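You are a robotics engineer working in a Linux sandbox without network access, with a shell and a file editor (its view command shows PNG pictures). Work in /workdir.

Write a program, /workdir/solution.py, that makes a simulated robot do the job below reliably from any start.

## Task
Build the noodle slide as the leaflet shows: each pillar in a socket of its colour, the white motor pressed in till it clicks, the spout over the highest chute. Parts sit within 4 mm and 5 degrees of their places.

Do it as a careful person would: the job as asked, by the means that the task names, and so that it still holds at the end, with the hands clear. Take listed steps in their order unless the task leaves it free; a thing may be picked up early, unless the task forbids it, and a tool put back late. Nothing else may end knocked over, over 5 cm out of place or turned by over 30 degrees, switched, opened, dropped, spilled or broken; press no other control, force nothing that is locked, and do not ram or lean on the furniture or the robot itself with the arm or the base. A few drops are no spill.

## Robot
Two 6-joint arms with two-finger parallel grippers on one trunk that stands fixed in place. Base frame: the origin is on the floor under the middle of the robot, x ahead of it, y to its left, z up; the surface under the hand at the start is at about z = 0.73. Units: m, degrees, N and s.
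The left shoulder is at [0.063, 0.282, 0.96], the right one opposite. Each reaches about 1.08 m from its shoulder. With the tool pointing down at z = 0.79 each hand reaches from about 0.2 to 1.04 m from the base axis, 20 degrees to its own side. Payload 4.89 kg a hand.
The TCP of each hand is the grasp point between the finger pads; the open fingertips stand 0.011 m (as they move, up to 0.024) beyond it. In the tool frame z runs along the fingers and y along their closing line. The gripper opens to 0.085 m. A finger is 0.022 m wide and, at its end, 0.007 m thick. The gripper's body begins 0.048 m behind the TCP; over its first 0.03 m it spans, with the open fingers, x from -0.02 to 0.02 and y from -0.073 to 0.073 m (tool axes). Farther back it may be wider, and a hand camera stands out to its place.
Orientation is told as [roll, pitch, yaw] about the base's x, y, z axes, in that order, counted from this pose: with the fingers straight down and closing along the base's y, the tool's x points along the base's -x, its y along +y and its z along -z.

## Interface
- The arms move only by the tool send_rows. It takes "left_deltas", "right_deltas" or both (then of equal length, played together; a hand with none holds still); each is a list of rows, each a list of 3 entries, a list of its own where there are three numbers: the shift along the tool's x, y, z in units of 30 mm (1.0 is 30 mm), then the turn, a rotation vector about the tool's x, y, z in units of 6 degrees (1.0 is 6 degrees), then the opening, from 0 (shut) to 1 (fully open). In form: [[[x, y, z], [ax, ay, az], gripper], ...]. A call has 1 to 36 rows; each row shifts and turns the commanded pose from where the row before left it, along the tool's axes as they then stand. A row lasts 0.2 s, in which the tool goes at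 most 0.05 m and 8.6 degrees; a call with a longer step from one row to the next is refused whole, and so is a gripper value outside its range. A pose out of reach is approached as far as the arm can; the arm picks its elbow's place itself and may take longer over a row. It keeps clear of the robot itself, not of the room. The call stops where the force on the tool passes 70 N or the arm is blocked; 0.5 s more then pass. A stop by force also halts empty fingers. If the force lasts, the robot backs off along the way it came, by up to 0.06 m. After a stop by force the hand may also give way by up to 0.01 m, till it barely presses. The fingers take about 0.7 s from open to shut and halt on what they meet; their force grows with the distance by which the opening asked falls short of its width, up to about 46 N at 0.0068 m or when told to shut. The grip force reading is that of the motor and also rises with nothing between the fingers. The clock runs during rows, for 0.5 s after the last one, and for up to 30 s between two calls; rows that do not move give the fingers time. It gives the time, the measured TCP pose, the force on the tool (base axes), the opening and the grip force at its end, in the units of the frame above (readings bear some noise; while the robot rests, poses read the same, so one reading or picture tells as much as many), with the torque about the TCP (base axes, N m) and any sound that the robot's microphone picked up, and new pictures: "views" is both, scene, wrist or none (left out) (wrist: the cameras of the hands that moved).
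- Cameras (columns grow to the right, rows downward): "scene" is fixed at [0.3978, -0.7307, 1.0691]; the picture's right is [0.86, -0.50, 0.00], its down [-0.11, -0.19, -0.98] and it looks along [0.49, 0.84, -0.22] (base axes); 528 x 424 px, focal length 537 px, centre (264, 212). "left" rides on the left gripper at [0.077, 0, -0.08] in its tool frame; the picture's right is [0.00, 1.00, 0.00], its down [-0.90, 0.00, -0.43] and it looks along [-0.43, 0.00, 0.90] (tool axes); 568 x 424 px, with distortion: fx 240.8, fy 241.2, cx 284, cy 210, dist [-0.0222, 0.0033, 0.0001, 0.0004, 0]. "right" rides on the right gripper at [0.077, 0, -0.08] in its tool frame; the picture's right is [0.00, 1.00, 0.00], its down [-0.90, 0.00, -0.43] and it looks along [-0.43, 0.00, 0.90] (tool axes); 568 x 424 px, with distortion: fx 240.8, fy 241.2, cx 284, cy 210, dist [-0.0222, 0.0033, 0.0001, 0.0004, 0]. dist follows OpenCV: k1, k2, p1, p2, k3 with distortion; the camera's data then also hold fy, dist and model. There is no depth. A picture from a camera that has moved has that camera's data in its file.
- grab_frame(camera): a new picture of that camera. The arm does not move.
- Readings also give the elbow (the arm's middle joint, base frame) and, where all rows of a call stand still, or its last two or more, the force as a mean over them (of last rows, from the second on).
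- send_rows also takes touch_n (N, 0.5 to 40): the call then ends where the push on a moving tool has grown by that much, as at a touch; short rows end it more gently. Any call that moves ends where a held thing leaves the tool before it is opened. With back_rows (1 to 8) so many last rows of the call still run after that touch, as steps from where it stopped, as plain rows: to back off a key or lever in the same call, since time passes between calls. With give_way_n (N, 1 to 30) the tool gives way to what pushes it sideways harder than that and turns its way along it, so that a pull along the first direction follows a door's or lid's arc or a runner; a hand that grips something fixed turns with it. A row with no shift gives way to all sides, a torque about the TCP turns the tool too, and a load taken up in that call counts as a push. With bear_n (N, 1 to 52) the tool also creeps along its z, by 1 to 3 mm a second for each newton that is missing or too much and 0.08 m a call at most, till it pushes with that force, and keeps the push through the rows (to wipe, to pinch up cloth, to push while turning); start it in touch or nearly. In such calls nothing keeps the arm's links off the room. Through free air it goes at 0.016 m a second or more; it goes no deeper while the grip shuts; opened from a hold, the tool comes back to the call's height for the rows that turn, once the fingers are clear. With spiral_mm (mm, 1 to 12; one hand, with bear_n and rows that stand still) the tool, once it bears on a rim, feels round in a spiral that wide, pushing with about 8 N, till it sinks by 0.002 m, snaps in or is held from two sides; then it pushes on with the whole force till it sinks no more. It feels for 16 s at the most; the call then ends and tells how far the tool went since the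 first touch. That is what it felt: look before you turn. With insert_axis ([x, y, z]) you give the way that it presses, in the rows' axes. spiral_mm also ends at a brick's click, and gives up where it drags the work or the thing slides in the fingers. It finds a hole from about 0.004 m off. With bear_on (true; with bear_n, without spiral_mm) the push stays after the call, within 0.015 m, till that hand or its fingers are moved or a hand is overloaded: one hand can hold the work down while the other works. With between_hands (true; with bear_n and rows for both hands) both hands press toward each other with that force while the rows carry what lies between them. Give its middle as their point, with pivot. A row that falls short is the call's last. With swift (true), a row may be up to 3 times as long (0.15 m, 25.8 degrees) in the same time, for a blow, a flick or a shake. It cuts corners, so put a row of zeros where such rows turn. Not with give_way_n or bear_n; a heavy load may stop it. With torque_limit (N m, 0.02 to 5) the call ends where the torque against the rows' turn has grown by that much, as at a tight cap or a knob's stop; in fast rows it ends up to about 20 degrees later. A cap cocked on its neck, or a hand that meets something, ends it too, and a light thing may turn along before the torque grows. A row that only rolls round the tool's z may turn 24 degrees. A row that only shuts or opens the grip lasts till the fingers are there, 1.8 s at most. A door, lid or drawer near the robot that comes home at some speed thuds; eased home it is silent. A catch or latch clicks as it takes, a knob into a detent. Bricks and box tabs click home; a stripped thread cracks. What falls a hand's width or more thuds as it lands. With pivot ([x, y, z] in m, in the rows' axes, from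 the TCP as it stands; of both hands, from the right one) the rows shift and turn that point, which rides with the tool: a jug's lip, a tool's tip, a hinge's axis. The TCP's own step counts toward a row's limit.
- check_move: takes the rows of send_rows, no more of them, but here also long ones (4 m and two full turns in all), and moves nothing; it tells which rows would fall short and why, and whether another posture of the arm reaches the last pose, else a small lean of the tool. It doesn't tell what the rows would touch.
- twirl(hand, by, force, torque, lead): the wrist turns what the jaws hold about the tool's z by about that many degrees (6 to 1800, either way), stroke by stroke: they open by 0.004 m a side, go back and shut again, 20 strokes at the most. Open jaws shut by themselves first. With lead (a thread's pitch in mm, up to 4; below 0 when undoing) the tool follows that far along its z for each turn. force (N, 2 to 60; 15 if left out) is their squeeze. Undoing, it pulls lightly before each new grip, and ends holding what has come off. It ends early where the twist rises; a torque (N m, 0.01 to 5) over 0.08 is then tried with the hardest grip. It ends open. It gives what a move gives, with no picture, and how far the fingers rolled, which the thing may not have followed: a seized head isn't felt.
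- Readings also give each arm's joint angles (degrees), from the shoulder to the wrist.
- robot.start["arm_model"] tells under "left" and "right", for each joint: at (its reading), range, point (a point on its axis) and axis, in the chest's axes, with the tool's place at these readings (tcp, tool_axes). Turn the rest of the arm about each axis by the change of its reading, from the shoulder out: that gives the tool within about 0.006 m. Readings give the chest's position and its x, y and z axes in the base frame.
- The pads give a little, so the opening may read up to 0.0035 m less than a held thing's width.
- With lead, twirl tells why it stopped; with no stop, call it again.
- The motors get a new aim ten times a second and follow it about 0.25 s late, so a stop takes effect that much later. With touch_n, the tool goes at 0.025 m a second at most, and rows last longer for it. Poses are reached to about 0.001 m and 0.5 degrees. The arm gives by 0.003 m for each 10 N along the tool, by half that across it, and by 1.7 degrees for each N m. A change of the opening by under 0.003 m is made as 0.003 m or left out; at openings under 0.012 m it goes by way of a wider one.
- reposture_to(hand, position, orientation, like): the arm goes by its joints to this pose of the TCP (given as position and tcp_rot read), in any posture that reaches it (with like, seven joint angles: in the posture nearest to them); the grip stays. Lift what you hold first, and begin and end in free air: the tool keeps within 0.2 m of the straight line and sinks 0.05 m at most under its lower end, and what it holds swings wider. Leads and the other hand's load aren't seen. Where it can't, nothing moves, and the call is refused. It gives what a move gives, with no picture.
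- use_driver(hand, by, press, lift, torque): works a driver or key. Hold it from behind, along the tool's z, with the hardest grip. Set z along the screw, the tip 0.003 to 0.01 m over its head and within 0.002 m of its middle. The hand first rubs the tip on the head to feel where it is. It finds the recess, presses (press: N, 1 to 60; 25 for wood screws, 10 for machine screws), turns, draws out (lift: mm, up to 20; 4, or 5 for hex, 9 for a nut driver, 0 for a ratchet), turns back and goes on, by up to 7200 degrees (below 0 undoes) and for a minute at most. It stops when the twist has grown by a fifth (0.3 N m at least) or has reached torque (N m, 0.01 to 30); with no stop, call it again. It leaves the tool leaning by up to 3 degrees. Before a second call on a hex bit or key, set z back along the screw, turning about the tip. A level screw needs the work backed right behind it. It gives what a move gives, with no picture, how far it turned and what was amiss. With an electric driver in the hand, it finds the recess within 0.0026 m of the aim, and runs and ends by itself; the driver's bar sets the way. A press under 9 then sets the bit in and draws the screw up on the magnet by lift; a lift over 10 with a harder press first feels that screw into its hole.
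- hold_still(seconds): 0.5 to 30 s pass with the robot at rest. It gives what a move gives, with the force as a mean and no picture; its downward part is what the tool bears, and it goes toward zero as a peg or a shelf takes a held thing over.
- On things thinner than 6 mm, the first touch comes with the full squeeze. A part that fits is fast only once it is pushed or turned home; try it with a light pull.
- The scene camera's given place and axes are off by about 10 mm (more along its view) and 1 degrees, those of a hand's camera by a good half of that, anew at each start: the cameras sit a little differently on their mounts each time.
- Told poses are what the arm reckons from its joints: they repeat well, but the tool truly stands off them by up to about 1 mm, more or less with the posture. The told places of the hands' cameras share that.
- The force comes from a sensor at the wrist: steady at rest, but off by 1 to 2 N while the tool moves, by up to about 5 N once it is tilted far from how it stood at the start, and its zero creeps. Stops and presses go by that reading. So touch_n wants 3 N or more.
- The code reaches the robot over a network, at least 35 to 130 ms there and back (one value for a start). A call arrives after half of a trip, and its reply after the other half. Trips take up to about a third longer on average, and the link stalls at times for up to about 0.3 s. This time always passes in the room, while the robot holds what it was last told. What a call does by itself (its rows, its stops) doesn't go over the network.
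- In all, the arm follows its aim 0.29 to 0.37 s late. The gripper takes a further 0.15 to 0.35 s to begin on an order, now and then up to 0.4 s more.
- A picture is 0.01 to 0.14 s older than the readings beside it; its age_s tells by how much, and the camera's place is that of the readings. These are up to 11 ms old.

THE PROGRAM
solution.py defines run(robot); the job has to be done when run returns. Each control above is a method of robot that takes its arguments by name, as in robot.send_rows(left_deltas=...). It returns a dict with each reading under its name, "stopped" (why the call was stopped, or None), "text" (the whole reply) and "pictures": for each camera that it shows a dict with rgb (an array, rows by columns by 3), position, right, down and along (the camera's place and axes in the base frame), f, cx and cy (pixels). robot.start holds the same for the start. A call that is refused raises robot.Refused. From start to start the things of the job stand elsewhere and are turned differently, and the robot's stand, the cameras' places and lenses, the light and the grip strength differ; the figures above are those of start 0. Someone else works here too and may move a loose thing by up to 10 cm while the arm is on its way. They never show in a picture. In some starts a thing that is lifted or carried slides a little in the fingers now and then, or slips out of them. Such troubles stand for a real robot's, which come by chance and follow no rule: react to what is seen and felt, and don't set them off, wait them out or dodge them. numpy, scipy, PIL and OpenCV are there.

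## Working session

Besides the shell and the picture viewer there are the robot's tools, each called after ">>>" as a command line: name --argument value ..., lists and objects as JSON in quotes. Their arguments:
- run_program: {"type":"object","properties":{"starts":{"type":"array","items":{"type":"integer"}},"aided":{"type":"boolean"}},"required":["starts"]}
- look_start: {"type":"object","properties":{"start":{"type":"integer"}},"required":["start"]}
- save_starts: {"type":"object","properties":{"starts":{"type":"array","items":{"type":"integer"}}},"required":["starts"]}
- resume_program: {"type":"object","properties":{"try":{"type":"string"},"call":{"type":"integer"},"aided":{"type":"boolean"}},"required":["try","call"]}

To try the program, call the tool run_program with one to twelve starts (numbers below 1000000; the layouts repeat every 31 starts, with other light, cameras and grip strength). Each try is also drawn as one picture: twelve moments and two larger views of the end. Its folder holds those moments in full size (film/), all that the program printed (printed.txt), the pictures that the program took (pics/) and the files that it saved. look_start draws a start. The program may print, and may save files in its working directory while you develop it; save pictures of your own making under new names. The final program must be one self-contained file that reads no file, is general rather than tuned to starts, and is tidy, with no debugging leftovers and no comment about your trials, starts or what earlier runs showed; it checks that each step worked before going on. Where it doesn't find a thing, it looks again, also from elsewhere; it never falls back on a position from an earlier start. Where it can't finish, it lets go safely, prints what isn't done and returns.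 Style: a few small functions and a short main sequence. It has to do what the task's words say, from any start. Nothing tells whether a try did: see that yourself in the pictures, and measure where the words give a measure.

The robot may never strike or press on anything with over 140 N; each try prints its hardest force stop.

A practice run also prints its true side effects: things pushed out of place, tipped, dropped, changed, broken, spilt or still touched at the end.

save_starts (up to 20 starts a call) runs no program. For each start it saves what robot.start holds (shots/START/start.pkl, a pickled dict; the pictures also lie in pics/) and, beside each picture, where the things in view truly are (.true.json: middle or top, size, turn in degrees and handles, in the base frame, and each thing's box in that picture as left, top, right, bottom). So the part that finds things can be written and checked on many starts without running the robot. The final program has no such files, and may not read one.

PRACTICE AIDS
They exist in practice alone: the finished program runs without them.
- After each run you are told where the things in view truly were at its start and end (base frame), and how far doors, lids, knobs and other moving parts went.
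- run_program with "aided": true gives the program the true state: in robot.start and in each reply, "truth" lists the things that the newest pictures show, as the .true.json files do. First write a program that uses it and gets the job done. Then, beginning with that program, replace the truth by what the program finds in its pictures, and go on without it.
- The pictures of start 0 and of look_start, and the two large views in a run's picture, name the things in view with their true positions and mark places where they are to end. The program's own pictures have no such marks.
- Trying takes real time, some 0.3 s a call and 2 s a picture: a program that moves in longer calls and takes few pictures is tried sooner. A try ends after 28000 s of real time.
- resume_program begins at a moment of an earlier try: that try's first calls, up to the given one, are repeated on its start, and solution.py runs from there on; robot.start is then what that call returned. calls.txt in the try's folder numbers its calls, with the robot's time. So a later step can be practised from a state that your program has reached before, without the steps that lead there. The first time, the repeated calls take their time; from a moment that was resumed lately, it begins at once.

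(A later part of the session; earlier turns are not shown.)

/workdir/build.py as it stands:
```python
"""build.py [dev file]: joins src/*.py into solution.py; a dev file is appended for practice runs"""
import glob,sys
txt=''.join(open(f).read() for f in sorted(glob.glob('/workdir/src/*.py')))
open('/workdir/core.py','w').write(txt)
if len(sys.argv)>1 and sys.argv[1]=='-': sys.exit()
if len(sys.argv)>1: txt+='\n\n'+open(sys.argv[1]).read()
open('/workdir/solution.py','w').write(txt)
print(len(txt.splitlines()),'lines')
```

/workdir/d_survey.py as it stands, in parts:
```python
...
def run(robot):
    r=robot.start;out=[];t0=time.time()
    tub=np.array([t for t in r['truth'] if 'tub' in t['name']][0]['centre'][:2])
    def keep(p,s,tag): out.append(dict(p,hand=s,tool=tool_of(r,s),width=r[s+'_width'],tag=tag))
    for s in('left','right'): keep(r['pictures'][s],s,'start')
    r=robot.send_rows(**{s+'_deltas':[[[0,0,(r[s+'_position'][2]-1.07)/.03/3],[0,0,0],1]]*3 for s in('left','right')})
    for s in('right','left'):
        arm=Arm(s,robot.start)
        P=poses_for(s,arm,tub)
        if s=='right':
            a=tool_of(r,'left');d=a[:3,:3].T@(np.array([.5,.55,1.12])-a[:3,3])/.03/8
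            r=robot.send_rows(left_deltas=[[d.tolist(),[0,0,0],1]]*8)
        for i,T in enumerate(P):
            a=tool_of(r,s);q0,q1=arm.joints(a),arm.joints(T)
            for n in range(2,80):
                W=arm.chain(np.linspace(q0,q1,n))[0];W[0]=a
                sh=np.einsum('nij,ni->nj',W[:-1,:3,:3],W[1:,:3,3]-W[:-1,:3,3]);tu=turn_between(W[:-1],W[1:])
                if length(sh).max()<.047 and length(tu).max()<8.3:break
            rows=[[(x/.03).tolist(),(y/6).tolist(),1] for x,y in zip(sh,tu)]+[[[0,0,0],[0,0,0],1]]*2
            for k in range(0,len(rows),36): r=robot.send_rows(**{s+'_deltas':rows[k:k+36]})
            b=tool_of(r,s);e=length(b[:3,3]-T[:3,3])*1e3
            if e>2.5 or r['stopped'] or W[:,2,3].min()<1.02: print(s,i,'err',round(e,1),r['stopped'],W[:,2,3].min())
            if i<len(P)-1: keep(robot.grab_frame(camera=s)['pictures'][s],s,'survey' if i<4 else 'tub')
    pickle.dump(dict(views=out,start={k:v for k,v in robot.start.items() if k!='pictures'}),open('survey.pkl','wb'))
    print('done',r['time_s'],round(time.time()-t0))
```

>>> run_program --starts '[0,1,2,3]' --aided true

```text
start 0: the program ran to its end; ended at 59 s after 36 calls; force stops 0; side effects: none; picture: runs/009_start0/film.png
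truly, at the start (base frame, m): noodle slide tub middle [0.783, 0.184, 0.748], turned 6.0 degrees; blue-banded pillar middle [0.874, -0.065, 0.83], turned -90.0 degrees; blue-banded pillar middle [0.874, -0.245, 0.83], turned -90.0 degrees; bamboo chute middle [0.72, 0.461, 0.768], turned -91.0 degrees; white-banded pillar middle [0.798, -0.065, 0.807], turned -90.0 degrees; white-banded pillar middle [0.874, -0.185, 0.807], turned -90.0 degrees; bamboo chute middle [0.79, 0.46, 0.768], turned -91.0 degrees; yellow-banded pillar middle [0.722, -0.125, 0.783], turned -90.0 degrees; yellow-banded pillar middle [0.722, -0.245, 0.783], turned -90.0 degrees; bamboo chute middle [0.86, 0.459, 0.768], turned -91.0 degrees; red-banded pillar middle [0.99, -0.203, 0.755], turned 65.0 degrees; red-banded pillar middle [0.98, -0.268, 0.755], turned 67.0 degrees; bamboo chute middle [0.93, 0.459, 0.768], turned -91.0 degrees; riser pipe middle [0.798, -0.125, 0.798], turned -90.0 degrees; riser pipe middle [0.798, -0.245, 0.798], turned -90.0 degrees; noodle basket middle [0.638, 0.556, 0.75], turned 35.0 degrees
truly, at the end (base frame, m): noodle slide tub middle [0.783, 0.184, 0.748], turned 6.0 degrees; blue-banded pillar middle [0.874, -0.065, 0.83], turned -90.0 degrees; blue-banded pillar middle [0.874, -0.245, 0.83], turned -90.0 degrees; bamboo chute middle [0.72, 0.461, 0.768], turned -91.0 degrees; white-banded pillar middle [0.798, -0.065, 0.807], turned -90.0 degrees; white-banded pillar middle [0.874, -0.185, 0.807], turned -90.0 degrees; bamboo chute middle [0.79, 0.46, 0.768], turned -91.0 degrees; yellow-banded pillar middle [0.722, -0.125, 0.783], turned -90.0 degrees; yellow-banded pillar middle [0.722, -0.245, 0.783], turned -90.0 degrees; bamboo chute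 middle [0.86, 0.459, 0.768], turned -91.0 degrees; red-banded pillar middle [0.99, -0.203, 0.755], turned 65.0 degrees; red-banded pillar middle [0.98, -0.268, 0.755], turned 67.0 degrees; bamboo chute middle [0.93, 0.459, 0.768], turned -91.0 degrees; riser pipe middle [0.798, -0.125, 0.798], turned -90.0 degrees; riser pipe middle [0.798, -0.245, 0.798], turned -90.0 degrees; noodle basket middle [0.638, 0.556, 0.75], turned 35.0 degrees
right 8 err 2.5 None 1.0402
left 8 err 2.6 None 1.0404
done 59.0 39

start 1: the program crashed; ended at 2 s after 2 calls; force stops 0; side effects: none; picture: runs/009_start1/film.png
truly, at the start (base frame, m): noodle slide tub middle [0.618, -0.006, 0.748], turned -90.0 degrees; blue-banded pillar middle [0.855, -0.253, 0.83], turned -87.0 degrees; blue-banded pillar middle [0.865, -0.433, 0.83], turned -87.0 degrees; bamboo chute middle [0.595, 0.269, 0.768], turned -90.0 degrees; white-banded pillar middle [0.779, -0.257, 0.807], turned -87.0 degrees; white-banded pillar middle [0.861, -0.373, 0.807], turned -87.0 degrees; bamboo chute middle [0.665, 0.269, 0.768], turned -90.0 degrees; yellow-banded pillar middle [0.706, -0.321, 0.783], turned -87.0 degrees; yellow-banded pillar middle [0.713, -0.441, 0.783], turned -87.0 degrees; bamboo chute middle [0.735, 0.269, 0.768], turned -90.0 degrees; red-banded pillar middle [0.867, -0.051, 0.755], turned -87.0 degrees; red-banded pillar middle [0.539, -0.391, 0.755], turned 173.0 degrees; bamboo chute middle [0.805, 0.269, 0.768], turned -90.0 degrees; riser pipe middle [0.782, -0.317, 0.798], turned -87.0 degrees; riser pipe middle [0.789, -0.437, 0.798], turned -87.0 degrees; noodle basket middle [0.557, 0.43, 0.75], turned -63.0 degrees
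truly, at the end (base frame, m): noodle slide tub middle [0.618, -0.006, 0.748], turned -90.0 degrees; blue-banded pillar middle [0.855, -0.253, 0.83], turned -87.0 degrees; blue-banded pillar middle [0.865, -0.433, 0.83], turned -87.0 degrees; bamboo chute middle [0.595, 0.269, 0.768], turned -90.0 degrees; white-banded pillar middle [0.779, -0.257, 0.807], turned -87.0 degrees; white-banded pillar middle [0.861, -0.373, 0.807], turned -87.0 degrees; bamboo chute middle [0.665, 0.269, 0.768], turned -90.0 degrees; yellow-banded pillar middle [0.706, -0.321, 0.783], turned -87.0 degrees; yellow-banded pillar middle [0.713, -0.441, 0.783], turned -87.0 degrees; bamboo chute middle [0.735, 0.269, 0.768], turned -90.0 degrees; red-banded pillar middle [0.867, -0.051, 0.755], turned -87.0 degrees; red-banded pillar middle [0.539, -0.391, 0.755], turned 173.0 degrees; bamboo chute middle [0.805, 0.269, 0.768], turned -90.0 degrees; riser pipe middle [0.782, -0.317, 0.798], turned -87.0 degrees; riser pipe middle [0.789, -0.437, 0.798], turned -87.0 degrees; noodle basket middle [0.557, 0.43, 0.75], turned -63.0 degrees
Traceback (most recent call last):
  File "solution.py", line 233, in run
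    r=robot.send_rows(left_deltas=[[d.tolist(),[0,0,0],1]]*8)
Refused: row 1 steps farther than a row can; nothing moved

start 2: the program ran to its end; ended at 59 s after 36 calls; force stops 0; side effects: none; picture: runs/009_start2/film.png
truly, at the start (base frame, m): noodle slide tub middle [0.768, 0.156, 0.748], turned -89.0 degrees; blue-banded pillar middle [0.9, -0.054, 0.83], turned -91.0 degrees; blue-banded pillar middle [0.896, -0.234, 0.83], turned -91.0 degrees; bamboo chute middle [0.63, 0.482, 0.768], turned -81.0 degrees; white-banded pillar middle [0.824, -0.052, 0.807], turned -91.0 degrees; white-banded pillar middle [0.897, -0.174, 0.807], turned -91.0 degrees; bamboo chute middle [0.699, 0.494, 0.768], turned -81.0 degrees; yellow-banded pillar middle [0.747, -0.11, 0.783], turned -91.0 degrees; yellow-banded pillar middle [0.744, -0.23, 0.783], turned -91.0 degrees; bamboo chute middle [0.768, 0.505, 0.768], turned -81.0 degrees; red-banded pillar middle [0.534, -0.054, 0.755], turned 41.0 degrees; red-banded pillar middle [0.857, -0.365, 0.755], turned -130.0 degrees; bamboo chute middle [0.837, 0.516, 0.768], turned -81.0 degrees; riser pipe middle [0.823, -0.112, 0.798], turned -91.0 degrees; riser pipe middle [0.82, -0.232, 0.798], turned -91.0 degrees; noodle basket middle [0.541, 0.528, 0.75], turned -17.0 degrees
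truly, at the end (base frame, m): noodle slide tub middle [0.768, 0.156, 0.748], turned -89.0 degrees; blue-banded pillar middle [0.9, -0.054, 0.83], turned -91.0 degrees; blue-banded pillar middle [0.896, -0.234, 0.83], turned -91.0 degrees; bamboo chute middle [0.63, 0.482, 0.768], turned -81.0 degrees; white-banded pillar middle [0.824, -0.052, 0.807], turned -91.0 degrees; white-banded pillar middle [0.897, -0.174, 0.807], turned -91.0 degrees; bamboo chute middle [0.699, 0.494, 0.768], turned -81.0 degrees; yellow-banded pillar middle [0.747, -0.11, 0.783], turned -91.0 degrees; yellow-banded pillar middle [0.744, -0.23, 0.783], turned -91.0 degrees; bamboo chute middle [0.768, 0.505, 0.768], turned -81.0 degrees; red-banded pillar middle [0.534, -0.054, 0.755], turned 41.0 degrees; red-banded pillar middle [0.857, -0.365, 0.755], turned -130.0 degrees; bamboo chute middle [0.837, 0.516, 0.768], turned -81.0 degrees; riser pipe middle [0.823, -0.112, 0.798], turned -91.0 degrees; riser pipe middle [0.82, -0.232, 0.798], turned -91.0 degrees; noodle basket middle [0.541, 0.528, 0.75], turned -17.0 degrees
right 8 err 3.2 None 1.04
done 59.1 40

start 3: the program crashed; ended at 1 s after 2 calls; force stops 0; side effects: none; picture: runs/009_start3/film.png
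truly, at the start (base frame, m): noodle slide tub middle [0.67, -0.039, 0.748], turned -93.0 degrees; blue-banded pillar middle [0.824, -0.265, 0.83], turned -90.0 degrees; blue-banded pillar middle [0.824, -0.445, 0.83], turned -90.0 degrees; bamboo chute middle [0.678, 0.297, 0.768], turned -88.0 degrees; white-banded pillar middle [0.748, -0.265, 0.807], turned -90.0 degrees; white-banded pillar middle [0.824, -0.385, 0.807], turned -90.0 degrees; bamboo chute middle [0.748, 0.299, 0.768], turned -88.0 degrees; yellow-banded pillar middle [0.672, -0.325, 0.783], turned -90.0 degrees; yellow-banded pillar middle [0.672, -0.445, 0.783], turned -90.0 degrees; bamboo chute middle [0.818, 0.301, 0.768], turned -88.0 degrees; red-banded pillar middle [0.876, -0.044, 0.755], turned -19.0 degrees; red-banded pillar middle [0.964, -0.44, 0.755], turned 128.0 degrees; bamboo chute middle [0.888, 0.303, 0.768], turned -88.0 degrees; riser pipe middle [0.748, -0.325, 0.798], turned -90.0 degrees; riser pipe middle [0.748, -0.445, 0.798], turned -90.0 degrees; noodle basket middle [0.551, 0.182, 0.75], turned 128.0 degrees
truly, at the end (base frame, m): noodle slide tub middle [0.67, -0.039, 0.748], turned -93.0 degrees; blue-banded pillar middle [0.824, -0.265, 0.83], turned -90.0 degrees; blue-banded pillar middle [0.824, -0.445, 0.83], turned -90.0 degrees; bamboo chute middle [0.678, 0.297, 0.768], turned -88.0 degrees; white-banded pillar middle [0.748, -0.265, 0.807], turned -90.0 degrees; white-banded pillar middle [0.824, -0.385, 0.807], turned -90.0 degrees; bamboo chute middle [0.748, 0.299, 0.768], turned -88.0 degrees; yellow-banded pillar middle [0.672, -0.325, 0.783], turned -90.0 degrees; yellow-banded pillar middle [0.672, -0.445, 0.783], turned -90.0 degrees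; bamboo chute middle [0.818, 0.301, 0.768], turned -88.0 degrees; red-banded pillar middle [0.876, -0.044, 0.755], turned -19.0 degrees; red-banded pillar middle [0.964, -0.44, 0.755], turned 128.0 degrees; bamboo chute middle [0.888, 0.303, 0.768], turned -88.0 degrees; riser pipe middle [0.748, -0.325, 0.798], turned -90.0 degrees; riser pipe middle [0.748, -0.445, 0.798], turned -90.0 degrees; noodle basket middle [0.551, 0.182, 0.75], turned 128.0 degrees
Traceback (most recent call last):
  File "solution.py", line 233, in run
    r=robot.send_rows(left_deltas=[[d.tolist(),[0,0,0],1]]*8)
Refused: row 1 steps farther than a row can; nothing moved
```

```bash
cd /workdir; ls runs; cat runs/*/printed.txt | tail -12
```

```text
002_start1
004_start0
005_start0
006_start0
007_start0
008_start0
009_start0
009_start1
009_start2
009_start3
  File "<frozen runpy>", line 203, in _run_module_as_main
  File "<frozen runpy>", line 88, in _run_code
  File "solution.py", line 233, in run
    r=robot.send_rows(left_deltas=[[d.tolist(),[0,0,0],1]]*8)
           ~~~~~~~~~~~~^^
Refused: row 1 steps farther than a row can; nothing moved
```

```bash
cd /workdir; sed -i 's#/.03/8#/.03/14#; s#1\]\]\*8)#1]]*14)#; s#if e>2.5#if e>5#' d_survey.py; python build.py d_survey.py; grep -n "14" d_survey.py | head
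```

```text
246 lines
9:        for back in (60,100,140,180,220):
27:            a=tool_of(r,'left');d=a[:3,:3].T@(np.array([.5,.55,1.12])-a[:3,3])/.03/14
28:            r=robot.send_rows(left_deltas=[[d.tolist(),[0,0,0],1]]*14)
```

>>> run_program --starts '[1,3,4,5,9,12,13,17,19,23,29,30]' --aided true

```text
start 1: the program ran to its end; ended at 59 s after 36 calls; force stops 0; side effects: none; picture: runs/010_start1/film.png
truly, at the start (base frame, m): noodle slide tub middle [0.618, -0.006, 0.748], turned -90.0 degrees; blue-banded pillar middle [0.855, -0.253, 0.83], turned -87.0 degrees; blue-banded pillar middle [0.865, -0.433, 0.83], turned -87.0 degrees; bamboo chute middle [0.595, 0.269, 0.768], turned -90.0 degrees; white-banded pillar middle [0.779, -0.257, 0.807], turned -87.0 degrees; white-banded pillar middle [0.861, -0.373, 0.807], turned -87.0 degrees; bamboo chute middle [0.665, 0.269, 0.768], turned -90.0 degrees; yellow-banded pillar middle [0.706, -0.321, 0.783], turned -87.0 degrees; yellow-banded pillar middle [0.713, -0.441, 0.783], turned -87.0 degrees; bamboo chute middle [0.735, 0.269, 0.768], turned -90.0 degrees; red-banded pillar middle [0.867, -0.051, 0.755], turned -87.0 degrees; red-banded pillar middle [0.539, -0.391, 0.755], turned 173.0 degrees; bamboo chute middle [0.805, 0.269, 0.768], turned -90.0 degrees; riser pipe middle [0.782, -0.317, 0.798], turned -87.0 degrees; riser pipe middle [0.789, -0.437, 0.798], turned -87.0 degrees; noodle basket middle [0.557, 0.43, 0.75], turned -63.0 degrees
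truly, at the end (base frame, m): noodle slide tub middle [0.618, -0.006, 0.748], turned -90.0 degrees; blue-banded pillar middle [0.855, -0.253, 0.83], turned -87.0 degrees; blue-banded pillar middle [0.865, -0.433, 0.83], turned -87.0 degrees; bamboo chute middle [0.595, 0.269, 0.768], turned -90.0 degrees; white-banded pillar middle [0.779, -0.257, 0.807], turned -87.0 degrees; white-banded pillar middle [0.861, -0.373, 0.807], turned -87.0 degrees; bamboo chute middle [0.665, 0.269, 0.768], turned -90.0 degrees; yellow-banded pillar middle [0.706, -0.321, 0.783], turned -87.0 degrees; yellow-banded pillar middle [0.713, -0.441, 0.783], turned -87.0 degrees; bamboo chute middle [0.735, 0.269, 0.768], turned -90.0 degrees; red-banded pillar middle [0.867, -0.051, 0.755], turned -87.0 degrees; red-banded pillar middle [0.539, -0.391, 0.755], turned 173.0 degrees; bamboo chute middle [0.805, 0.269, 0.768], turned -90.0 degrees; riser pipe middle [0.782, -0.317, 0.798], turned -87.0 degrees; riser pipe middle [0.789, -0.437, 0.798], turned -87.0 degrees; noodle basket middle [0.557, 0.43, 0.75], turned -63.0 degrees
done 59.0 40

start 3: the program ran to its end; ended at 56 s after 36 calls; force stops 0; side effects: none; picture: runs/010_start3/film.png
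truly, at the start (base frame, m): noodle slide tub middle [0.67, -0.039, 0.748], turned -93.0 degrees; blue-banded pillar middle [0.824, -0.265, 0.83], turned -90.0 degrees; blue-banded pillar middle [0.824, -0.445, 0.83], turned -90.0 degrees; bamboo chute middle [0.678, 0.297, 0.768], turned -88.0 degrees; white-banded pillar middle [0.748, -0.265, 0.807], turned -90.0 degrees; white-banded pillar middle [0.824, -0.385, 0.807], turned -90.0 degrees; bamboo chute middle [0.748, 0.299, 0.768], turned -88.0 degrees; yellow-banded pillar middle [0.672, -0.325, 0.783], turned -90.0 degrees; yellow-banded pillar middle [0.672, -0.445, 0.783], turned -90.0 degrees; bamboo chute middle [0.818, 0.301, 0.768], turned -88.0 degrees; red-banded pillar middle [0.876, -0.044, 0.755], turned -19.0 degrees; red-banded pillar middle [0.964, -0.44, 0.755], turned 128.0 degrees; bamboo chute middle [0.888, 0.303, 0.768], turned -88.0 degrees; riser pipe middle [0.748, -0.325, 0.798], turned -90.0 degrees; riser pipe middle [0.748, -0.445, 0.798], turned -90.0 degrees; noodle basket middle [0.551, 0.182, 0.75], turned 128.0 degrees
truly, at the end (base frame, m): noodle slide tub middle [0.67, -0.039, 0.748], turned -93.0 degrees; blue-banded pillar middle [0.824, -0.265, 0.83], turned -90.0 degrees; blue-banded pillar middle [0.824, -0.445, 0.83], turned -90.0 degrees; bamboo chute middle [0.678, 0.297, 0.768], turned -88.0 degrees; white-banded pillar middle [0.748, -0.265, 0.807], turned -90.0 degrees; white-banded pillar middle [0.824, -0.385, 0.807], turned -90.0 degrees; bamboo chute middle [0.748, 0.299, 0.768], turned -88.0 degrees; yellow-banded pillar middle [0.672, -0.325, 0.783], turned -90.0 degrees; yellow-banded pillar middle [0.672, -0.445, 0.783], turned -90.0 degrees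; bamboo chute middle [0.818, 0.301, 0.768], turned -88.0 degrees; red-banded pillar middle [0.876, -0.044, 0.755], turned -19.0 degrees; red-banded pillar middle [0.964, -0.44, 0.755], turned 128.0 degrees; bamboo chute middle [0.888, 0.303, 0.768], turned -88.0 degrees; riser pipe middle [0.748, -0.325, 0.798], turned -90.0 degrees; riser pipe middle [0.748, -0.445, 0.798], turned -90.0 degrees; noodle basket middle [0.551, 0.182, 0.75], turned 128.0 degrees
done 56.1 39

start 4: the program ran to its end; ended at 60 s after 36 calls; force stops 0; side effects: none; picture: runs/010_start4/film.png
truly, at the start (base frame, m): noodle slide tub middle [0.845, 0.115, 0.748], turned -90.0 degrees; blue-banded pillar middle [0.963, -0.111, 0.83], turned -92.0 degrees; blue-banded pillar middle [0.957, -0.291, 0.83], turned -92.0 degrees; bamboo chute middle [0.77, 0.435, 0.768], turned -90.0 degrees; white-banded pillar middle [0.887, -0.109, 0.807], turned -92.0 degrees; white-banded pillar middle [0.959, -0.231, 0.807], turned -92.0 degrees; bamboo chute middle [0.84, 0.435, 0.768], turned -90.0 degrees; yellow-banded pillar middle [0.809, -0.167, 0.783], turned -92.0 degrees; yellow-banded pillar middle [0.805, -0.287, 0.783], turned -92.0 degrees; bamboo chute middle [0.91, 0.435, 0.768], turned -90.0 degrees; red-banded pillar middle [0.881, -0.431, 0.755], turned 70.0 degrees; red-banded pillar middle [0.657, -0.197, 0.755], turned 132.0 degrees; bamboo chute middle [0.98, 0.436, 0.768], turned -90.0 degrees; riser pipe middle [0.885, -0.169, 0.798], turned -92.0 degrees; riser pipe middle [0.881, -0.289, 0.798], turned -92.0 degrees; noodle basket middle [0.656, 0.38, 0.75], turned -38.0 degrees
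truly, at the end (base frame, m): noodle slide tub middle [0.845, 0.115, 0.748], turned -90.0 degrees; blue-banded pillar middle [0.963, -0.111, 0.83], turned -92.0 degrees; blue-banded pillar middle [0.957, -0.291, 0.83], turned -92.0 degrees; bamboo chute middle [0.77, 0.435, 0.768], turned -90.0 degrees; white-banded pillar middle [0.887, -0.109, 0.807], turned -92.0 degrees; white-banded pillar middle [0.959, -0.231, 0.807], turned -92.0 degrees; bamboo chute middle [0.84, 0.435, 0.768], turned -90.0 degrees; yellow-banded pillar middle [0.809, -0.167, 0.783], turned -92.0 degrees; yellow-banded pillar middle [0.805, -0.287, 0.783], turned -92.0 degrees; bamboo chute middle [0.91, 0.435, 0.768], turned -90.0 degrees; red-banded pillar middle [0.881, -0.431, 0.755], turned 70.0 degrees; red-banded pillar middle [0.657, -0.197, 0.755], turned 132.0 degrees; bamboo chute middle [0.98, 0.436, 0.768], turned -90.0 degrees; riser pipe middle [0.885, -0.169, 0.798], turned -92.0 degrees; riser pipe middle [0.881, -0.289, 0.798], turned -92.0 degrees; noodle basket middle [0.656, 0.38, 0.75], turned -38.0 degrees
done 59.9 44

start 5: the program ran to its end; ended at 57 s after 36 calls; force stops 0; side effects: none; picture: runs/010_start5/film.png
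truly, at the start (base frame, m): noodle slide tub middle [0.767, 0.06, 0.748], turned -89.0 degrees; blue-banded pillar middle [0.865, -0.156, 0.83], turned -89.0 degrees; blue-banded pillar middle [0.868, -0.336, 0.83], turned -89.0 degrees; bamboo chute middle [0.723, 0.348, 0.768], turned -93.0 degrees; white-banded pillar middle [0.789, -0.157, 0.807], turned -89.0 degrees; white-banded pillar middle [0.867, -0.276, 0.807], turned -89.0 degrees; bamboo chute middle [0.793, 0.345, 0.768], turned -93.0 degrees; yellow-banded pillar middle [0.714, -0.218, 0.783], turned -89.0 degrees; yellow-banded pillar middle [0.716, -0.338, 0.783], turned -89.0 degrees; bamboo chute middle [0.863, 0.341, 0.768], turned -93.0 degrees; red-banded pillar middle [0.994, 0.019, 0.755], turned 72.0 degrees; red-banded pillar middle [0.994, -0.114, 0.755], turned -127.0 degrees; bamboo chute middle [0.933, 0.337, 0.768], turned -93.0 degrees; riser pipe middle [0.79, -0.217, 0.798], turned -89.0 degrees; riser pipe middle [0.792, -0.337, 0.798], turned -89.0 degrees; noodle basket middle [0.635, 0.289, 0.75], turned 166.0 degrees
truly, at the end (base frame, m): noodle slide tub middle [0.767, 0.06, 0.748], turned -89.0 degrees; blue-banded pillar middle [0.865, -0.156, 0.83], turned -89.0 degrees; blue-banded pillar middle [0.868, -0.336, 0.83], turned -89.0 degrees; bamboo chute middle [0.723, 0.348, 0.768], turned -93.0 degrees; white-banded pillar middle [0.789, -0.157, 0.807], turned -89.0 degrees; white-banded pillar middle [0.867, -0.276, 0.807], turned -89.0 degrees; bamboo chute middle [0.793, 0.345, 0.768], turned -93.0 degrees; yellow-banded pillar middle [0.714, -0.218, 0.783], turned -89.0 degrees; yellow-banded pillar middle [0.716, -0.338, 0.783], turned -89.0 degrees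; bamboo chute middle [0.863, 0.341, 0.768], turned -93.0 degrees; red-banded pillar middle [0.994, 0.019, 0.755], turned 72.0 degrees; red-banded pillar middle [0.994, -0.114, 0.755], turned -127.0 degrees; bamboo chute middle [0.933, 0.337, 0.768], turned -93.0 degrees; riser pipe middle [0.79, -0.217, 0.798], turned -89.0 degrees; riser pipe middle [0.792, -0.337, 0.798], turned -89.0 degrees; noodle basket middle [0.635, 0.289, 0.75], turned 166.0 degrees
done 56.8 41

start 9: the program ran to its end; ended at 57 s after 36 calls; force stops 0; side effects: none; picture: runs/010_start9/film.png
truly, at the start (base frame, m): noodle slide tub middle [0.755, 0.065, 0.748], turned -179.0 degrees; blue-banded pillar middle [0.81, -0.125, 0.83], turned -88.0 degrees; blue-banded pillar middle [0.816, -0.304, 0.83], turned -88.0 degrees; bamboo chute middle [0.646, 0.442, 0.768], turned -85.0 degrees; white-banded pillar middle [0.734, -0.127, 0.807], turned -88.0 degrees; white-banded pillar middle [0.814, -0.245, 0.807], turned -88.0 degrees; bamboo chute middle [0.716, 0.449, 0.768], turned -85.0 degrees; yellow-banded pillar middle [0.66, -0.189, 0.783], turned -88.0 degrees; yellow-banded pillar middle [0.664, -0.309, 0.783], turned -88.0 degrees; bamboo chute middle [0.786, 0.455, 0.768], turned -85.0 degrees; red-banded pillar middle [0.538, 0.024, 0.755], turned -64.0 degrees; red-banded pillar middle [0.925, -0.291, 0.755], turned 12.0 degrees; bamboo chute middle [0.782, 0.278, 0.761], turned -10.0 degrees; riser pipe middle [0.736, -0.187, 0.798], turned -88.0 degrees; riser pipe middle [0.74, -0.307, 0.798], turned -88.0 degrees; noodle basket middle [0.559, 0.356, 0.75], turned -114.0 degrees
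truly, at the end (base frame, m): noodle slide tub middle [0.755, 0.065, 0.748], turned -179.0 degrees; blue-banded pillar middle [0.81, -0.125, 0.83], turned -88.0 degrees; blue-banded pillar middle [0.816, -0.304, 0.83], turned -88.0 degrees; bamboo chute middle [0.646, 0.442, 0.768], turned -85.0 degrees; white-banded pillar middle [0.734, -0.127, 0.807], turned -88.0 degrees; white-banded pillar middle [0.814, -0.245, 0.807], turned -88.0 degrees; bamboo chute middle [0.716, 0.449, 0.768], turned -85.0 degrees; yellow-banded pillar middle [0.66, -0.189, 0.783], turned -88.0 degrees; yellow-banded pillar middle [0.664, -0.309, 0.783], turned -88.0 degrees; bamboo chute middle [0.786, 0.455, 0.768], turned -85.0 degrees; red-banded pillar middle [0.538, 0.024, 0.755], turned -64.0 degrees; red-banded pillar middle [0.925, -0.291, 0.755], turned 12.0 degrees; bamboo chute middle [0.782, 0.278, 0.761], turned -10.0 degrees; riser pipe middle [0.736, -0.187, 0.798], turned -88.0 degrees; riser pipe middle [0.74, -0.307, 0.798], turned -88.0 degrees; noodle basket middle [0.559, 0.356, 0.75], turned -114.0 degrees
done 57.0 42

start 12: the program ran to its end; ended at 58 s after 36 calls; force stops 0; side effects: none; picture: runs/010_start12/film.png
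truly, at the start (base frame, m): noodle slide tub middle [0.833, 0.133, 0.748], turned -86.0 degrees; blue-banded pillar middle [0.924, -0.115, 0.83], turned -90.0 degrees; blue-banded pillar middle [0.924, -0.295, 0.83], turned -90.0 degrees; bamboo chute middle [0.758, 0.452, 0.768], turned -95.0 degrees; white-banded pillar middle [0.848, -0.115, 0.807], turned -90.0 degrees; white-banded pillar middle [0.924, -0.235, 0.807], turned -90.0 degrees; bamboo chute middle [0.827, 0.445, 0.768], turned -95.0 degrees; yellow-banded pillar middle [0.772, -0.175, 0.783], turned -90.0 degrees; yellow-banded pillar middle [0.772, -0.295, 0.783], turned -90.0 degrees; bamboo chute middle [0.897, 0.439, 0.768], turned -95.0 degrees; red-banded pillar middle [0.993, -0.242, 0.755], turned -117.0 degrees; red-banded pillar middle [0.626, -0.215, 0.755], turned 136.0 degrees; bamboo chute middle [0.967, 0.433, 0.768], turned -95.0 degrees; riser pipe middle [0.848, -0.175, 0.798], turned -90.0 degrees; riser pipe middle [0.848, -0.295, 0.798], turned -90.0 degrees; noodle basket middle [0.62, 0.196, 0.75], turned -131.0 degrees
truly, at the end (base frame, m): noodle slide tub middle [0.833, 0.133, 0.748], turned -86.0 degrees; blue-banded pillar middle [0.924, -0.115, 0.83], turned -90.0 degrees; blue-banded pillar middle [0.924, -0.295, 0.83], turned -90.0 degrees; bamboo chute middle [0.758, 0.452, 0.768], turned -95.0 degrees; white-banded pillar middle [0.848, -0.115, 0.807], turned -90.0 degrees; white-banded pillar middle [0.924, -0.235, 0.807], turned -90.0 degrees; bamboo chute middle [0.827, 0.445, 0.768], turned -95.0 degrees; yellow-banded pillar middle [0.772, -0.175, 0.783], turned -90.0 degrees; yellow-banded pillar middle [0.772, -0.295, 0.783], turned -90.0 degrees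; bamboo chute middle [0.897, 0.439, 0.768], turned -95.0 degrees; red-banded pillar middle [0.993, -0.242, 0.755], turned -117.0 degrees; red-banded pillar middle [0.626, -0.215, 0.755], turned 136.0 degrees; bamboo chute middle [0.967, 0.433, 0.768], turned -95.0 degrees; riser pipe middle [0.848, -0.175, 0.798], turned -90.0 degrees; riser pipe middle [0.848, -0.295, 0.798], turned -90.0 degrees; noodle basket middle [0.62, 0.196, 0.75], turned -131.0 degrees
done 57.9 41

start 13: the program ran to its end; ended at 60 s after 36 calls; force stops 0; side effects: none; picture: runs/010_start13/film.png
truly, at the start (base frame, m): noodle slide tub middle [0.702, -0.007, 0.748], turned -93.0 degrees; blue-banded pillar middle [0.874, -0.215, 0.83], turned -90.0 degrees; blue-banded pillar middle [0.874, -0.395, 0.83], turned -90.0 degrees; bamboo chute middle [0.756, 0.507, 0.761], turned 156.0 degrees; white-banded pillar middle [0.798, -0.215, 0.807], turned -90.0 degrees; white-banded pillar middle [0.874, -0.335, 0.807], turned -90.0 degrees; bamboo chute middle [0.773, 0.28, 0.768], turned -90.0 degrees; yellow-banded pillar middle [0.722, -0.275, 0.783], turned -90.0 degrees; yellow-banded pillar middle [0.722, -0.395, 0.783], turned -90.0 degrees; bamboo chute middle [0.843, 0.28, 0.768], turned -90.0 degrees; red-banded pillar middle [0.912, 0.06, 0.755], turned -74.0 degrees; red-banded pillar middle [0.959, -0.094, 0.755], turned -141.0 degrees; bamboo chute middle [0.913, 0.279, 0.768], turned -90.0 degrees; riser pipe middle [0.798, -0.275, 0.798], turned -90.0 degrees; riser pipe middle [0.798, -0.395, 0.798], turned -90.0 degrees; noodle basket middle [0.602, 0.21, 0.75], turned 79.0 degrees
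truly, at the end (base frame, m): noodle slide tub middle [0.702, -0.007, 0.748], turned -93.0 degrees; blue-banded pillar middle [0.874, -0.215, 0.83], turned -90.0 degrees; blue-banded pillar middle [0.874, -0.395, 0.83], turned -90.0 degrees; bamboo chute middle [0.756, 0.507, 0.761], turned 156.0 degrees; white-banded pillar middle [0.798, -0.215, 0.807], turned -90.0 degrees; white-banded pillar middle [0.874, -0.335, 0.807], turned -90.0 degrees; bamboo chute middle [0.773, 0.28, 0.768], turned -90.0 degrees; yellow-banded pillar middle [0.722, -0.275, 0.783], turned -90.0 degrees; yellow-banded pillar middle [0.722, -0.395, 0.783], turned -90.0 degrees; bamboo chute middle [0.843, 0.28, 0.768], turned -90.0 degrees; red-banded pillar middle [0.912, 0.06, 0.755], turned -74.0 degrees; red-banded pillar middle [0.959, -0.094, 0.755], turned -141.0 degrees; bamboo chute middle [0.913, 0.279, 0.768], turned -90.0 degrees; riser pipe middle [0.798, -0.275, 0.798], turned -90.0 degrees; riser pipe middle [0.798, -0.395, 0.798], turned -90.0 degrees; noodle basket middle [0.602, 0.21, 0.75], turned 79.0 degrees
done 59.8 44

start 17: the program ran to its end; ended at 61 s after 36 calls; force stops 0; side effects: none; picture: runs/010_start17/film.png
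truly, at the start (base frame, m): noodle slide tub middle [0.682, 0.082, 0.748], turned -90.0 degrees; blue-banded pillar middle [0.774, -0.165, 0.83], turned -90.0 degrees; blue-banded pillar middle [0.774, -0.345, 0.83], turned -90.0 degrees; bamboo chute middle [0.582, 0.399, 0.768], turned -85.0 degrees; white-banded pillar middle [0.698, -0.165, 0.807], turned -90.0 degrees; white-banded pillar middle [0.774, -0.285, 0.807], turned -90.0 degrees; bamboo chute middle [0.652, 0.406, 0.768], turned -85.0 degrees; yellow-banded pillar middle [0.622, -0.225, 0.783], turned -90.0 degrees; yellow-banded pillar middle [0.622, -0.345, 0.783], turned -90.0 degrees; bamboo chute middle [0.721, 0.412, 0.768], turned -85.0 degrees; red-banded pillar middle [0.622, -0.165, 0.76], turned -90.0 degrees; red-banded pillar middle [0.871, -0.061, 0.755], turned -156.0 degrees; bamboo chute middle [0.791, 0.418, 0.768], turned -85.0 degrees; riser pipe middle [0.698, -0.225, 0.798], turned -90.0 degrees; riser pipe middle [0.698, -0.345, 0.798], turned -90.0 degrees; noodle basket middle [0.497, 0.175, 0.75], turned 95.0 degrees
truly, at the end (base frame, m): noodle slide tub middle [0.682, 0.082, 0.748], turned -90.0 degrees; blue-banded pillar middle [0.774, -0.165, 0.83], turned -90.0 degrees; blue-banded pillar middle [0.774, -0.345, 0.83], turned -90.0 degrees; bamboo chute middle [0.582, 0.399, 0.768], turned -85.0 degrees; white-banded pillar middle [0.698, -0.165, 0.807], turned -90.0 degrees; white-banded pillar middle [0.774, -0.285, 0.807], turned -90.0 degrees; bamboo chute middle [0.652, 0.406, 0.768], turned -85.0 degrees; yellow-banded pillar middle [0.622, -0.225, 0.783], turned -90.0 degrees; yellow-banded pillar middle [0.622, -0.345, 0.783], turned -90.0 degrees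; bamboo chute middle [0.721, 0.412, 0.768], turned -85.0 degrees; red-banded pillar middle [0.622, -0.165, 0.76], turned -90.0 degrees; red-banded pillar middle [0.871, -0.061, 0.755], turned -156.0 degrees; bamboo chute middle [0.791, 0.418, 0.768], turned -85.0 degrees; riser pipe middle [0.698, -0.225, 0.798], turned -90.0 degrees; riser pipe middle [0.698, -0.345, 0.798], turned -90.0 degrees; noodle basket middle [0.497, 0.175, 0.75], turned 95.0 degrees
done 60.9 44

start 19: the program ran to its end; ended at 60 s after 36 calls; force stops 0; side effects: none; picture: runs/010_start19/film.png
truly, at the start (base frame, m): noodle slide tub middle [0.699, 0.059, 0.748], turned -88.0 degrees; blue-banded pillar middle [0.823, -0.153, 0.83], turned -92.0 degrees; blue-banded pillar middle [0.817, -0.333, 0.83], turned -92.0 degrees; bamboo chute middle [0.652, 0.492, 0.762], turned -95.0 degrees; white-banded pillar middle [0.747, -0.151, 0.807], turned -92.0 degrees; white-banded pillar middle [0.819, -0.273, 0.807], turned -92.0 degrees; bamboo chute middle [0.701, 0.359, 0.768], turned -89.0 degrees; yellow-banded pillar middle [0.669, -0.208, 0.783], turned -92.0 degrees; yellow-banded pillar middle [0.665, -0.328, 0.783], turned -92.0 degrees; bamboo chute middle [0.771, 0.36, 0.768], turned -89.0 degrees; red-banded pillar middle [0.89, -0.299, 0.755], turned -93.0 degrees; red-banded pillar middle [0.914, -0.071, 0.755], turned 33.0 degrees; bamboo chute middle [0.879, 0.277, 0.761], turned 90.0 degrees; riser pipe middle [0.745, -0.211, 0.798], turned -92.0 degrees; riser pipe middle [0.741, -0.331, 0.798], turned -92.0 degrees; noodle basket middle [0.52, 0.363, 0.75], turned -101.0 degrees
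truly, at the end (base frame, m): noodle slide tub middle [0.699, 0.059, 0.748], turned -88.0 degrees; blue-banded pillar middle [0.823, -0.153, 0.83], turned -92.0 degrees; blue-banded pillar middle [0.817, -0.333, 0.83], turned -92.0 degrees; bamboo chute middle [0.652, 0.492, 0.762], turned -95.0 degrees; white-banded pillar middle [0.747, -0.151, 0.807], turned -92.0 degrees; white-banded pillar middle [0.819, -0.273, 0.807], turned -92.0 degrees; bamboo chute middle [0.701, 0.359, 0.768], turned -89.0 degrees; yellow-banded pillar middle [0.669, -0.208, 0.783], turned -92.0 degrees; yellow-banded pillar middle [0.665, -0.328, 0.783], turned -92.0 degrees; bamboo chute middle [0.771, 0.36, 0.768], turned -89.0 degrees; red-banded pillar middle [0.89, -0.299, 0.755], turned -93.0 degrees; red-banded pillar middle [0.914, -0.071, 0.755], turned 33.0 degrees; bamboo chute middle [0.879, 0.277, 0.761], turned 90.0 degrees; riser pipe middle [0.745, -0.211, 0.798], turned -92.0 degrees; riser pipe middle [0.741, -0.331, 0.798], turned -92.0 degrees; noodle basket middle [0.52, 0.363, 0.75], turned -101.0 degrees
done 59.6 43

start 23: the program ran to its end; ended at 57 s after 36 calls; force stops 0; side effects: none; picture: runs/010_start23/film.png
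truly, at the start (base frame, m): noodle slide tub middle [0.84, 0.185, 0.748], turned -97.0 degrees; blue-banded pillar middle [0.924, -0.065, 0.83], turned -90.0 degrees; blue-banded pillar middle [0.924, -0.245, 0.83], turned -90.0 degrees; bamboo chute middle [0.745, 0.469, 0.768], turned -90.0 degrees; white-banded pillar middle [0.848, -0.065, 0.807], turned -90.0 degrees; white-banded pillar middle [0.924, -0.185, 0.807], turned -90.0 degrees; bamboo chute middle [0.815, 0.469, 0.768], turned -90.0 degrees; yellow-banded pillar middle [0.772, -0.125, 0.783], turned -90.0 degrees; yellow-banded pillar middle [0.772, -0.245, 0.783], turned -90.0 degrees; bamboo chute middle [0.885, 0.469, 0.768], turned -90.0 degrees; red-banded pillar middle [0.886, -0.329, 0.755], turned -88.0 degrees; red-banded pillar middle [0.708, -0.305, 0.755], turned 107.0 degrees; bamboo chute middle [0.955, 0.469, 0.768], turned -90.0 degrees; riser pipe middle [0.848, -0.125, 0.798], turned -90.0 degrees; riser pipe middle [0.848, -0.245, 0.798], turned -90.0 degrees; noodle basket middle [0.726, 0.619, 0.75], turned -25.0 degrees
truly, at the end (base frame, m): noodle slide tub middle [0.84, 0.185, 0.748], turned -97.0 degrees; blue-banded pillar middle [0.924, -0.065, 0.83], turned -90.0 degrees; blue-banded pillar middle [0.924, -0.245, 0.83], turned -90.0 degrees; bamboo chute middle [0.745, 0.469, 0.768], turned -90.0 degrees; white-banded pillar middle [0.848, -0.065, 0.807], turned -90.0 degrees; white-banded pillar middle [0.924, -0.185, 0.807], turned -90.0 degrees; bamboo chute middle [0.815, 0.469, 0.768], turned -90.0 degrees; yellow-banded pillar middle [0.772, -0.125, 0.783], turned -90.0 degrees; yellow-banded pillar middle [0.772, -0.245, 0.783], turned -90.0 degrees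; bamboo chute middle [0.885, 0.469, 0.768], turned -90.0 degrees; red-banded pillar middle [0.886, -0.329, 0.755], turned -88.0 degrees; red-banded pillar middle [0.708, -0.305, 0.755], turned 107.0 degrees; bamboo chute middle [0.955, 0.469, 0.768], turned -90.0 degrees; riser pipe middle [0.848, -0.125, 0.798], turned -90.0 degrees; riser pipe middle [0.848, -0.245, 0.798], turned -90.0 degrees; noodle basket middle [0.726, 0.619, 0.75], turned -25.0 degrees
done 56.6 40

start 29: the program ran to its end; ended at 59 s after 36 calls; force stops 0; side effects: none; picture: runs/010_start29/film.png
truly, at the start (base frame, m): noodle slide tub middle [0.77, 0.01, 0.748], turned -90.0 degrees; blue-banded pillar middle [0.851, -0.201, 0.83], turned -90.0 degrees; blue-banded pillar middle [0.851, -0.381, 0.83], turned -90.0 degrees; bamboo chute middle [0.583, 0.079, 0.761], turned 96.0 degrees; white-banded pillar middle [0.775, -0.201, 0.807], turned -90.0 degrees; white-banded pillar middle [0.851, -0.321, 0.807], turned -90.0 degrees; bamboo chute middle [0.8, 0.346, 0.768], turned -90.0 degrees; yellow-banded pillar middle [0.699, -0.261, 0.783], turned -90.0 degrees; yellow-banded pillar middle [0.699, -0.381, 0.783], turned -90.0 degrees; bamboo chute middle [0.87, 0.346, 0.768], turned -90.0 degrees; red-banded pillar middle [0.992, 0.033, 0.755], turned -13.0 degrees; red-banded pillar middle [1.023, -0.073, 0.755], turned 167.0 degrees; bamboo chute middle [0.94, 0.346, 0.768], turned -90.0 degrees; riser pipe middle [0.775, -0.261, 0.798], turned -90.0 degrees; riser pipe middle [0.775, -0.381, 0.798], turned -90.0 degrees; noodle basket middle [0.609, 0.287, 0.75], turned 69.0 degrees
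truly, at the end (base frame, m): noodle slide tub middle [0.77, 0.01, 0.748], turned -90.0 degrees; blue-banded pillar middle [0.851, -0.201, 0.83], turned -90.0 degrees; blue-banded pillar middle [0.851, -0.381, 0.83], turned -90.0 degrees; bamboo chute middle [0.583, 0.079, 0.761], turned 96.0 degrees; white-banded pillar middle [0.775, -0.201, 0.807], turned -90.0 degrees; white-banded pillar middle [0.851, -0.321, 0.807], turned -90.0 degrees; bamboo chute middle [0.8, 0.346, 0.768], turned -90.0 degrees; yellow-banded pillar middle [0.699, -0.261, 0.783], turned -90.0 degrees; yellow-banded pillar middle [0.699, -0.381, 0.783], turned -90.0 degrees; bamboo chute middle [0.87, 0.346, 0.768], turned -90.0 degrees; red-banded pillar middle [0.992, 0.033, 0.755], turned -13.0 degrees; red-banded pillar middle [1.023, -0.073, 0.755], turned 167.0 degrees; bamboo chute middle [0.94, 0.346, 0.768], turned -90.0 degrees; riser pipe middle [0.775, -0.261, 0.798], turned -90.0 degrees; riser pipe middle [0.775, -0.381, 0.798], turned -90.0 degrees; noodle basket middle [0.609, 0.287, 0.75], turned 69.0 degrees
done 58.9 44

start 30: the program ran to its end; ended at 57 s after 36 calls; force stops 0; side effects: none; picture: runs/010_start30/film.png
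truly, at the start (base frame, m): noodle slide tub middle [0.853, -0.017, 0.748], turned -95.0 degrees; blue-banded pillar middle [0.924, -0.265, 0.83], turned -90.0 degrees; blue-banded pillar middle [0.924, -0.445, 0.83], turned -90.0 degrees; bamboo chute middle [0.748, 0.294, 0.768], turned -94.0 degrees; white-banded pillar middle [0.848, -0.265, 0.807], turned -90.0 degrees; white-banded pillar middle [0.924, -0.385, 0.807], turned -90.0 degrees; bamboo chute middle [0.818, 0.29, 0.768], turned -94.0 degrees; yellow-banded pillar middle [0.772, -0.325, 0.783], turned -90.0 degrees; yellow-banded pillar middle [0.772, -0.445, 0.783], turned -90.0 degrees; bamboo chute middle [0.888, 0.285, 0.768], turned -94.0 degrees; red-banded pillar middle [1.1, -0.163, 0.755], turned -122.0 degrees; red-banded pillar middle [1.048, -0.159, 0.755], turned -43.0 degrees; bamboo chute middle [0.958, 0.28, 0.768], turned -94.0 degrees; riser pipe middle [0.848, -0.325, 0.798], turned -90.0 degrees; riser pipe middle [0.848, -0.445, 0.798], turned -90.0 degrees; noodle basket middle [0.658, 0.294, 0.75], turned -27.0 degrees
truly, at the end (base frame, m): noodle slide tub middle [0.853, -0.017, 0.748], turned -95.0 degrees; blue-banded pillar middle [0.924, -0.265, 0.83], turned -90.0 degrees; blue-banded pillar middle [0.924, -0.445, 0.83], turned -90.0 degrees; bamboo chute middle [0.748, 0.294, 0.768], turned -94.0 degrees; white-banded pillar middle [0.848, -0.265, 0.807], turned -90.0 degrees; white-banded pillar middle [0.924, -0.385, 0.807], turned -90.0 degrees; bamboo chute middle [0.818, 0.29, 0.768], turned -94.0 degrees; yellow-banded pillar middle [0.772, -0.325, 0.783], turned -90.0 degrees; yellow-banded pillar middle [0.772, -0.445, 0.783], turned -90.0 degrees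; bamboo chute middle [0.888, 0.285, 0.768], turned -94.0 degrees; red-banded pillar middle [1.1, -0.163, 0.755], turned -122.0 degrees; red-banded pillar middle [1.048, -0.159, 0.755], turned -43.0 degrees; bamboo chute middle [0.958, 0.28, 0.768], turned -94.0 degrees; riser pipe middle [0.848, -0.325, 0.798], turned -90.0 degrees; riser pipe middle [0.848, -0.445, 0.798], turned -90.0 degrees; noodle basket middle [0.658, 0.294, 0.75], turned -27.0 degrees
done 57.4 44
```

```bash
cd /workdir; cat > ld.py <<'E'
import glob,pickle,json,numpy as np,cv2
def survey(k):
    f=sorted(glob.glob(f'/workdir/runs/*_start{k}/survey.pkl'))[-1];return pickle.load(open(f,'rb'))
def have(): return sorted({int(f.split('_start')[1].split('/')[0]) for f in glob.glob('/workdir/runs/*_start*/survey.pkl')})
def sheet(ims,cols,name='/workdir/v/a.png',scale=1):
    ims=[cv2.resize(i[...,::-1],None,fx=scale,fy=scale,interpolation=cv2.INTER_AREA if scale<1 else cv2.INTER_CUBIC) for i in ims]
    while len(ims)%cols: ims.append(ims[0]*0)
    cv2.imwrite(name,np.vstack([np.hstack(ims[i:i+cols]) for i in range(0,len(ims),cols)]))
E
python -c "
from ld import *
sheet([v['rgb'] for v in survey(30)['views']],5,scale=.66)
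sheet([survey(k)['views'][i]['rgb'] for k in have()[:12] for i in (5,13)],6,'v/b.png',scale=.58)
"
```

```text
(no output)
```

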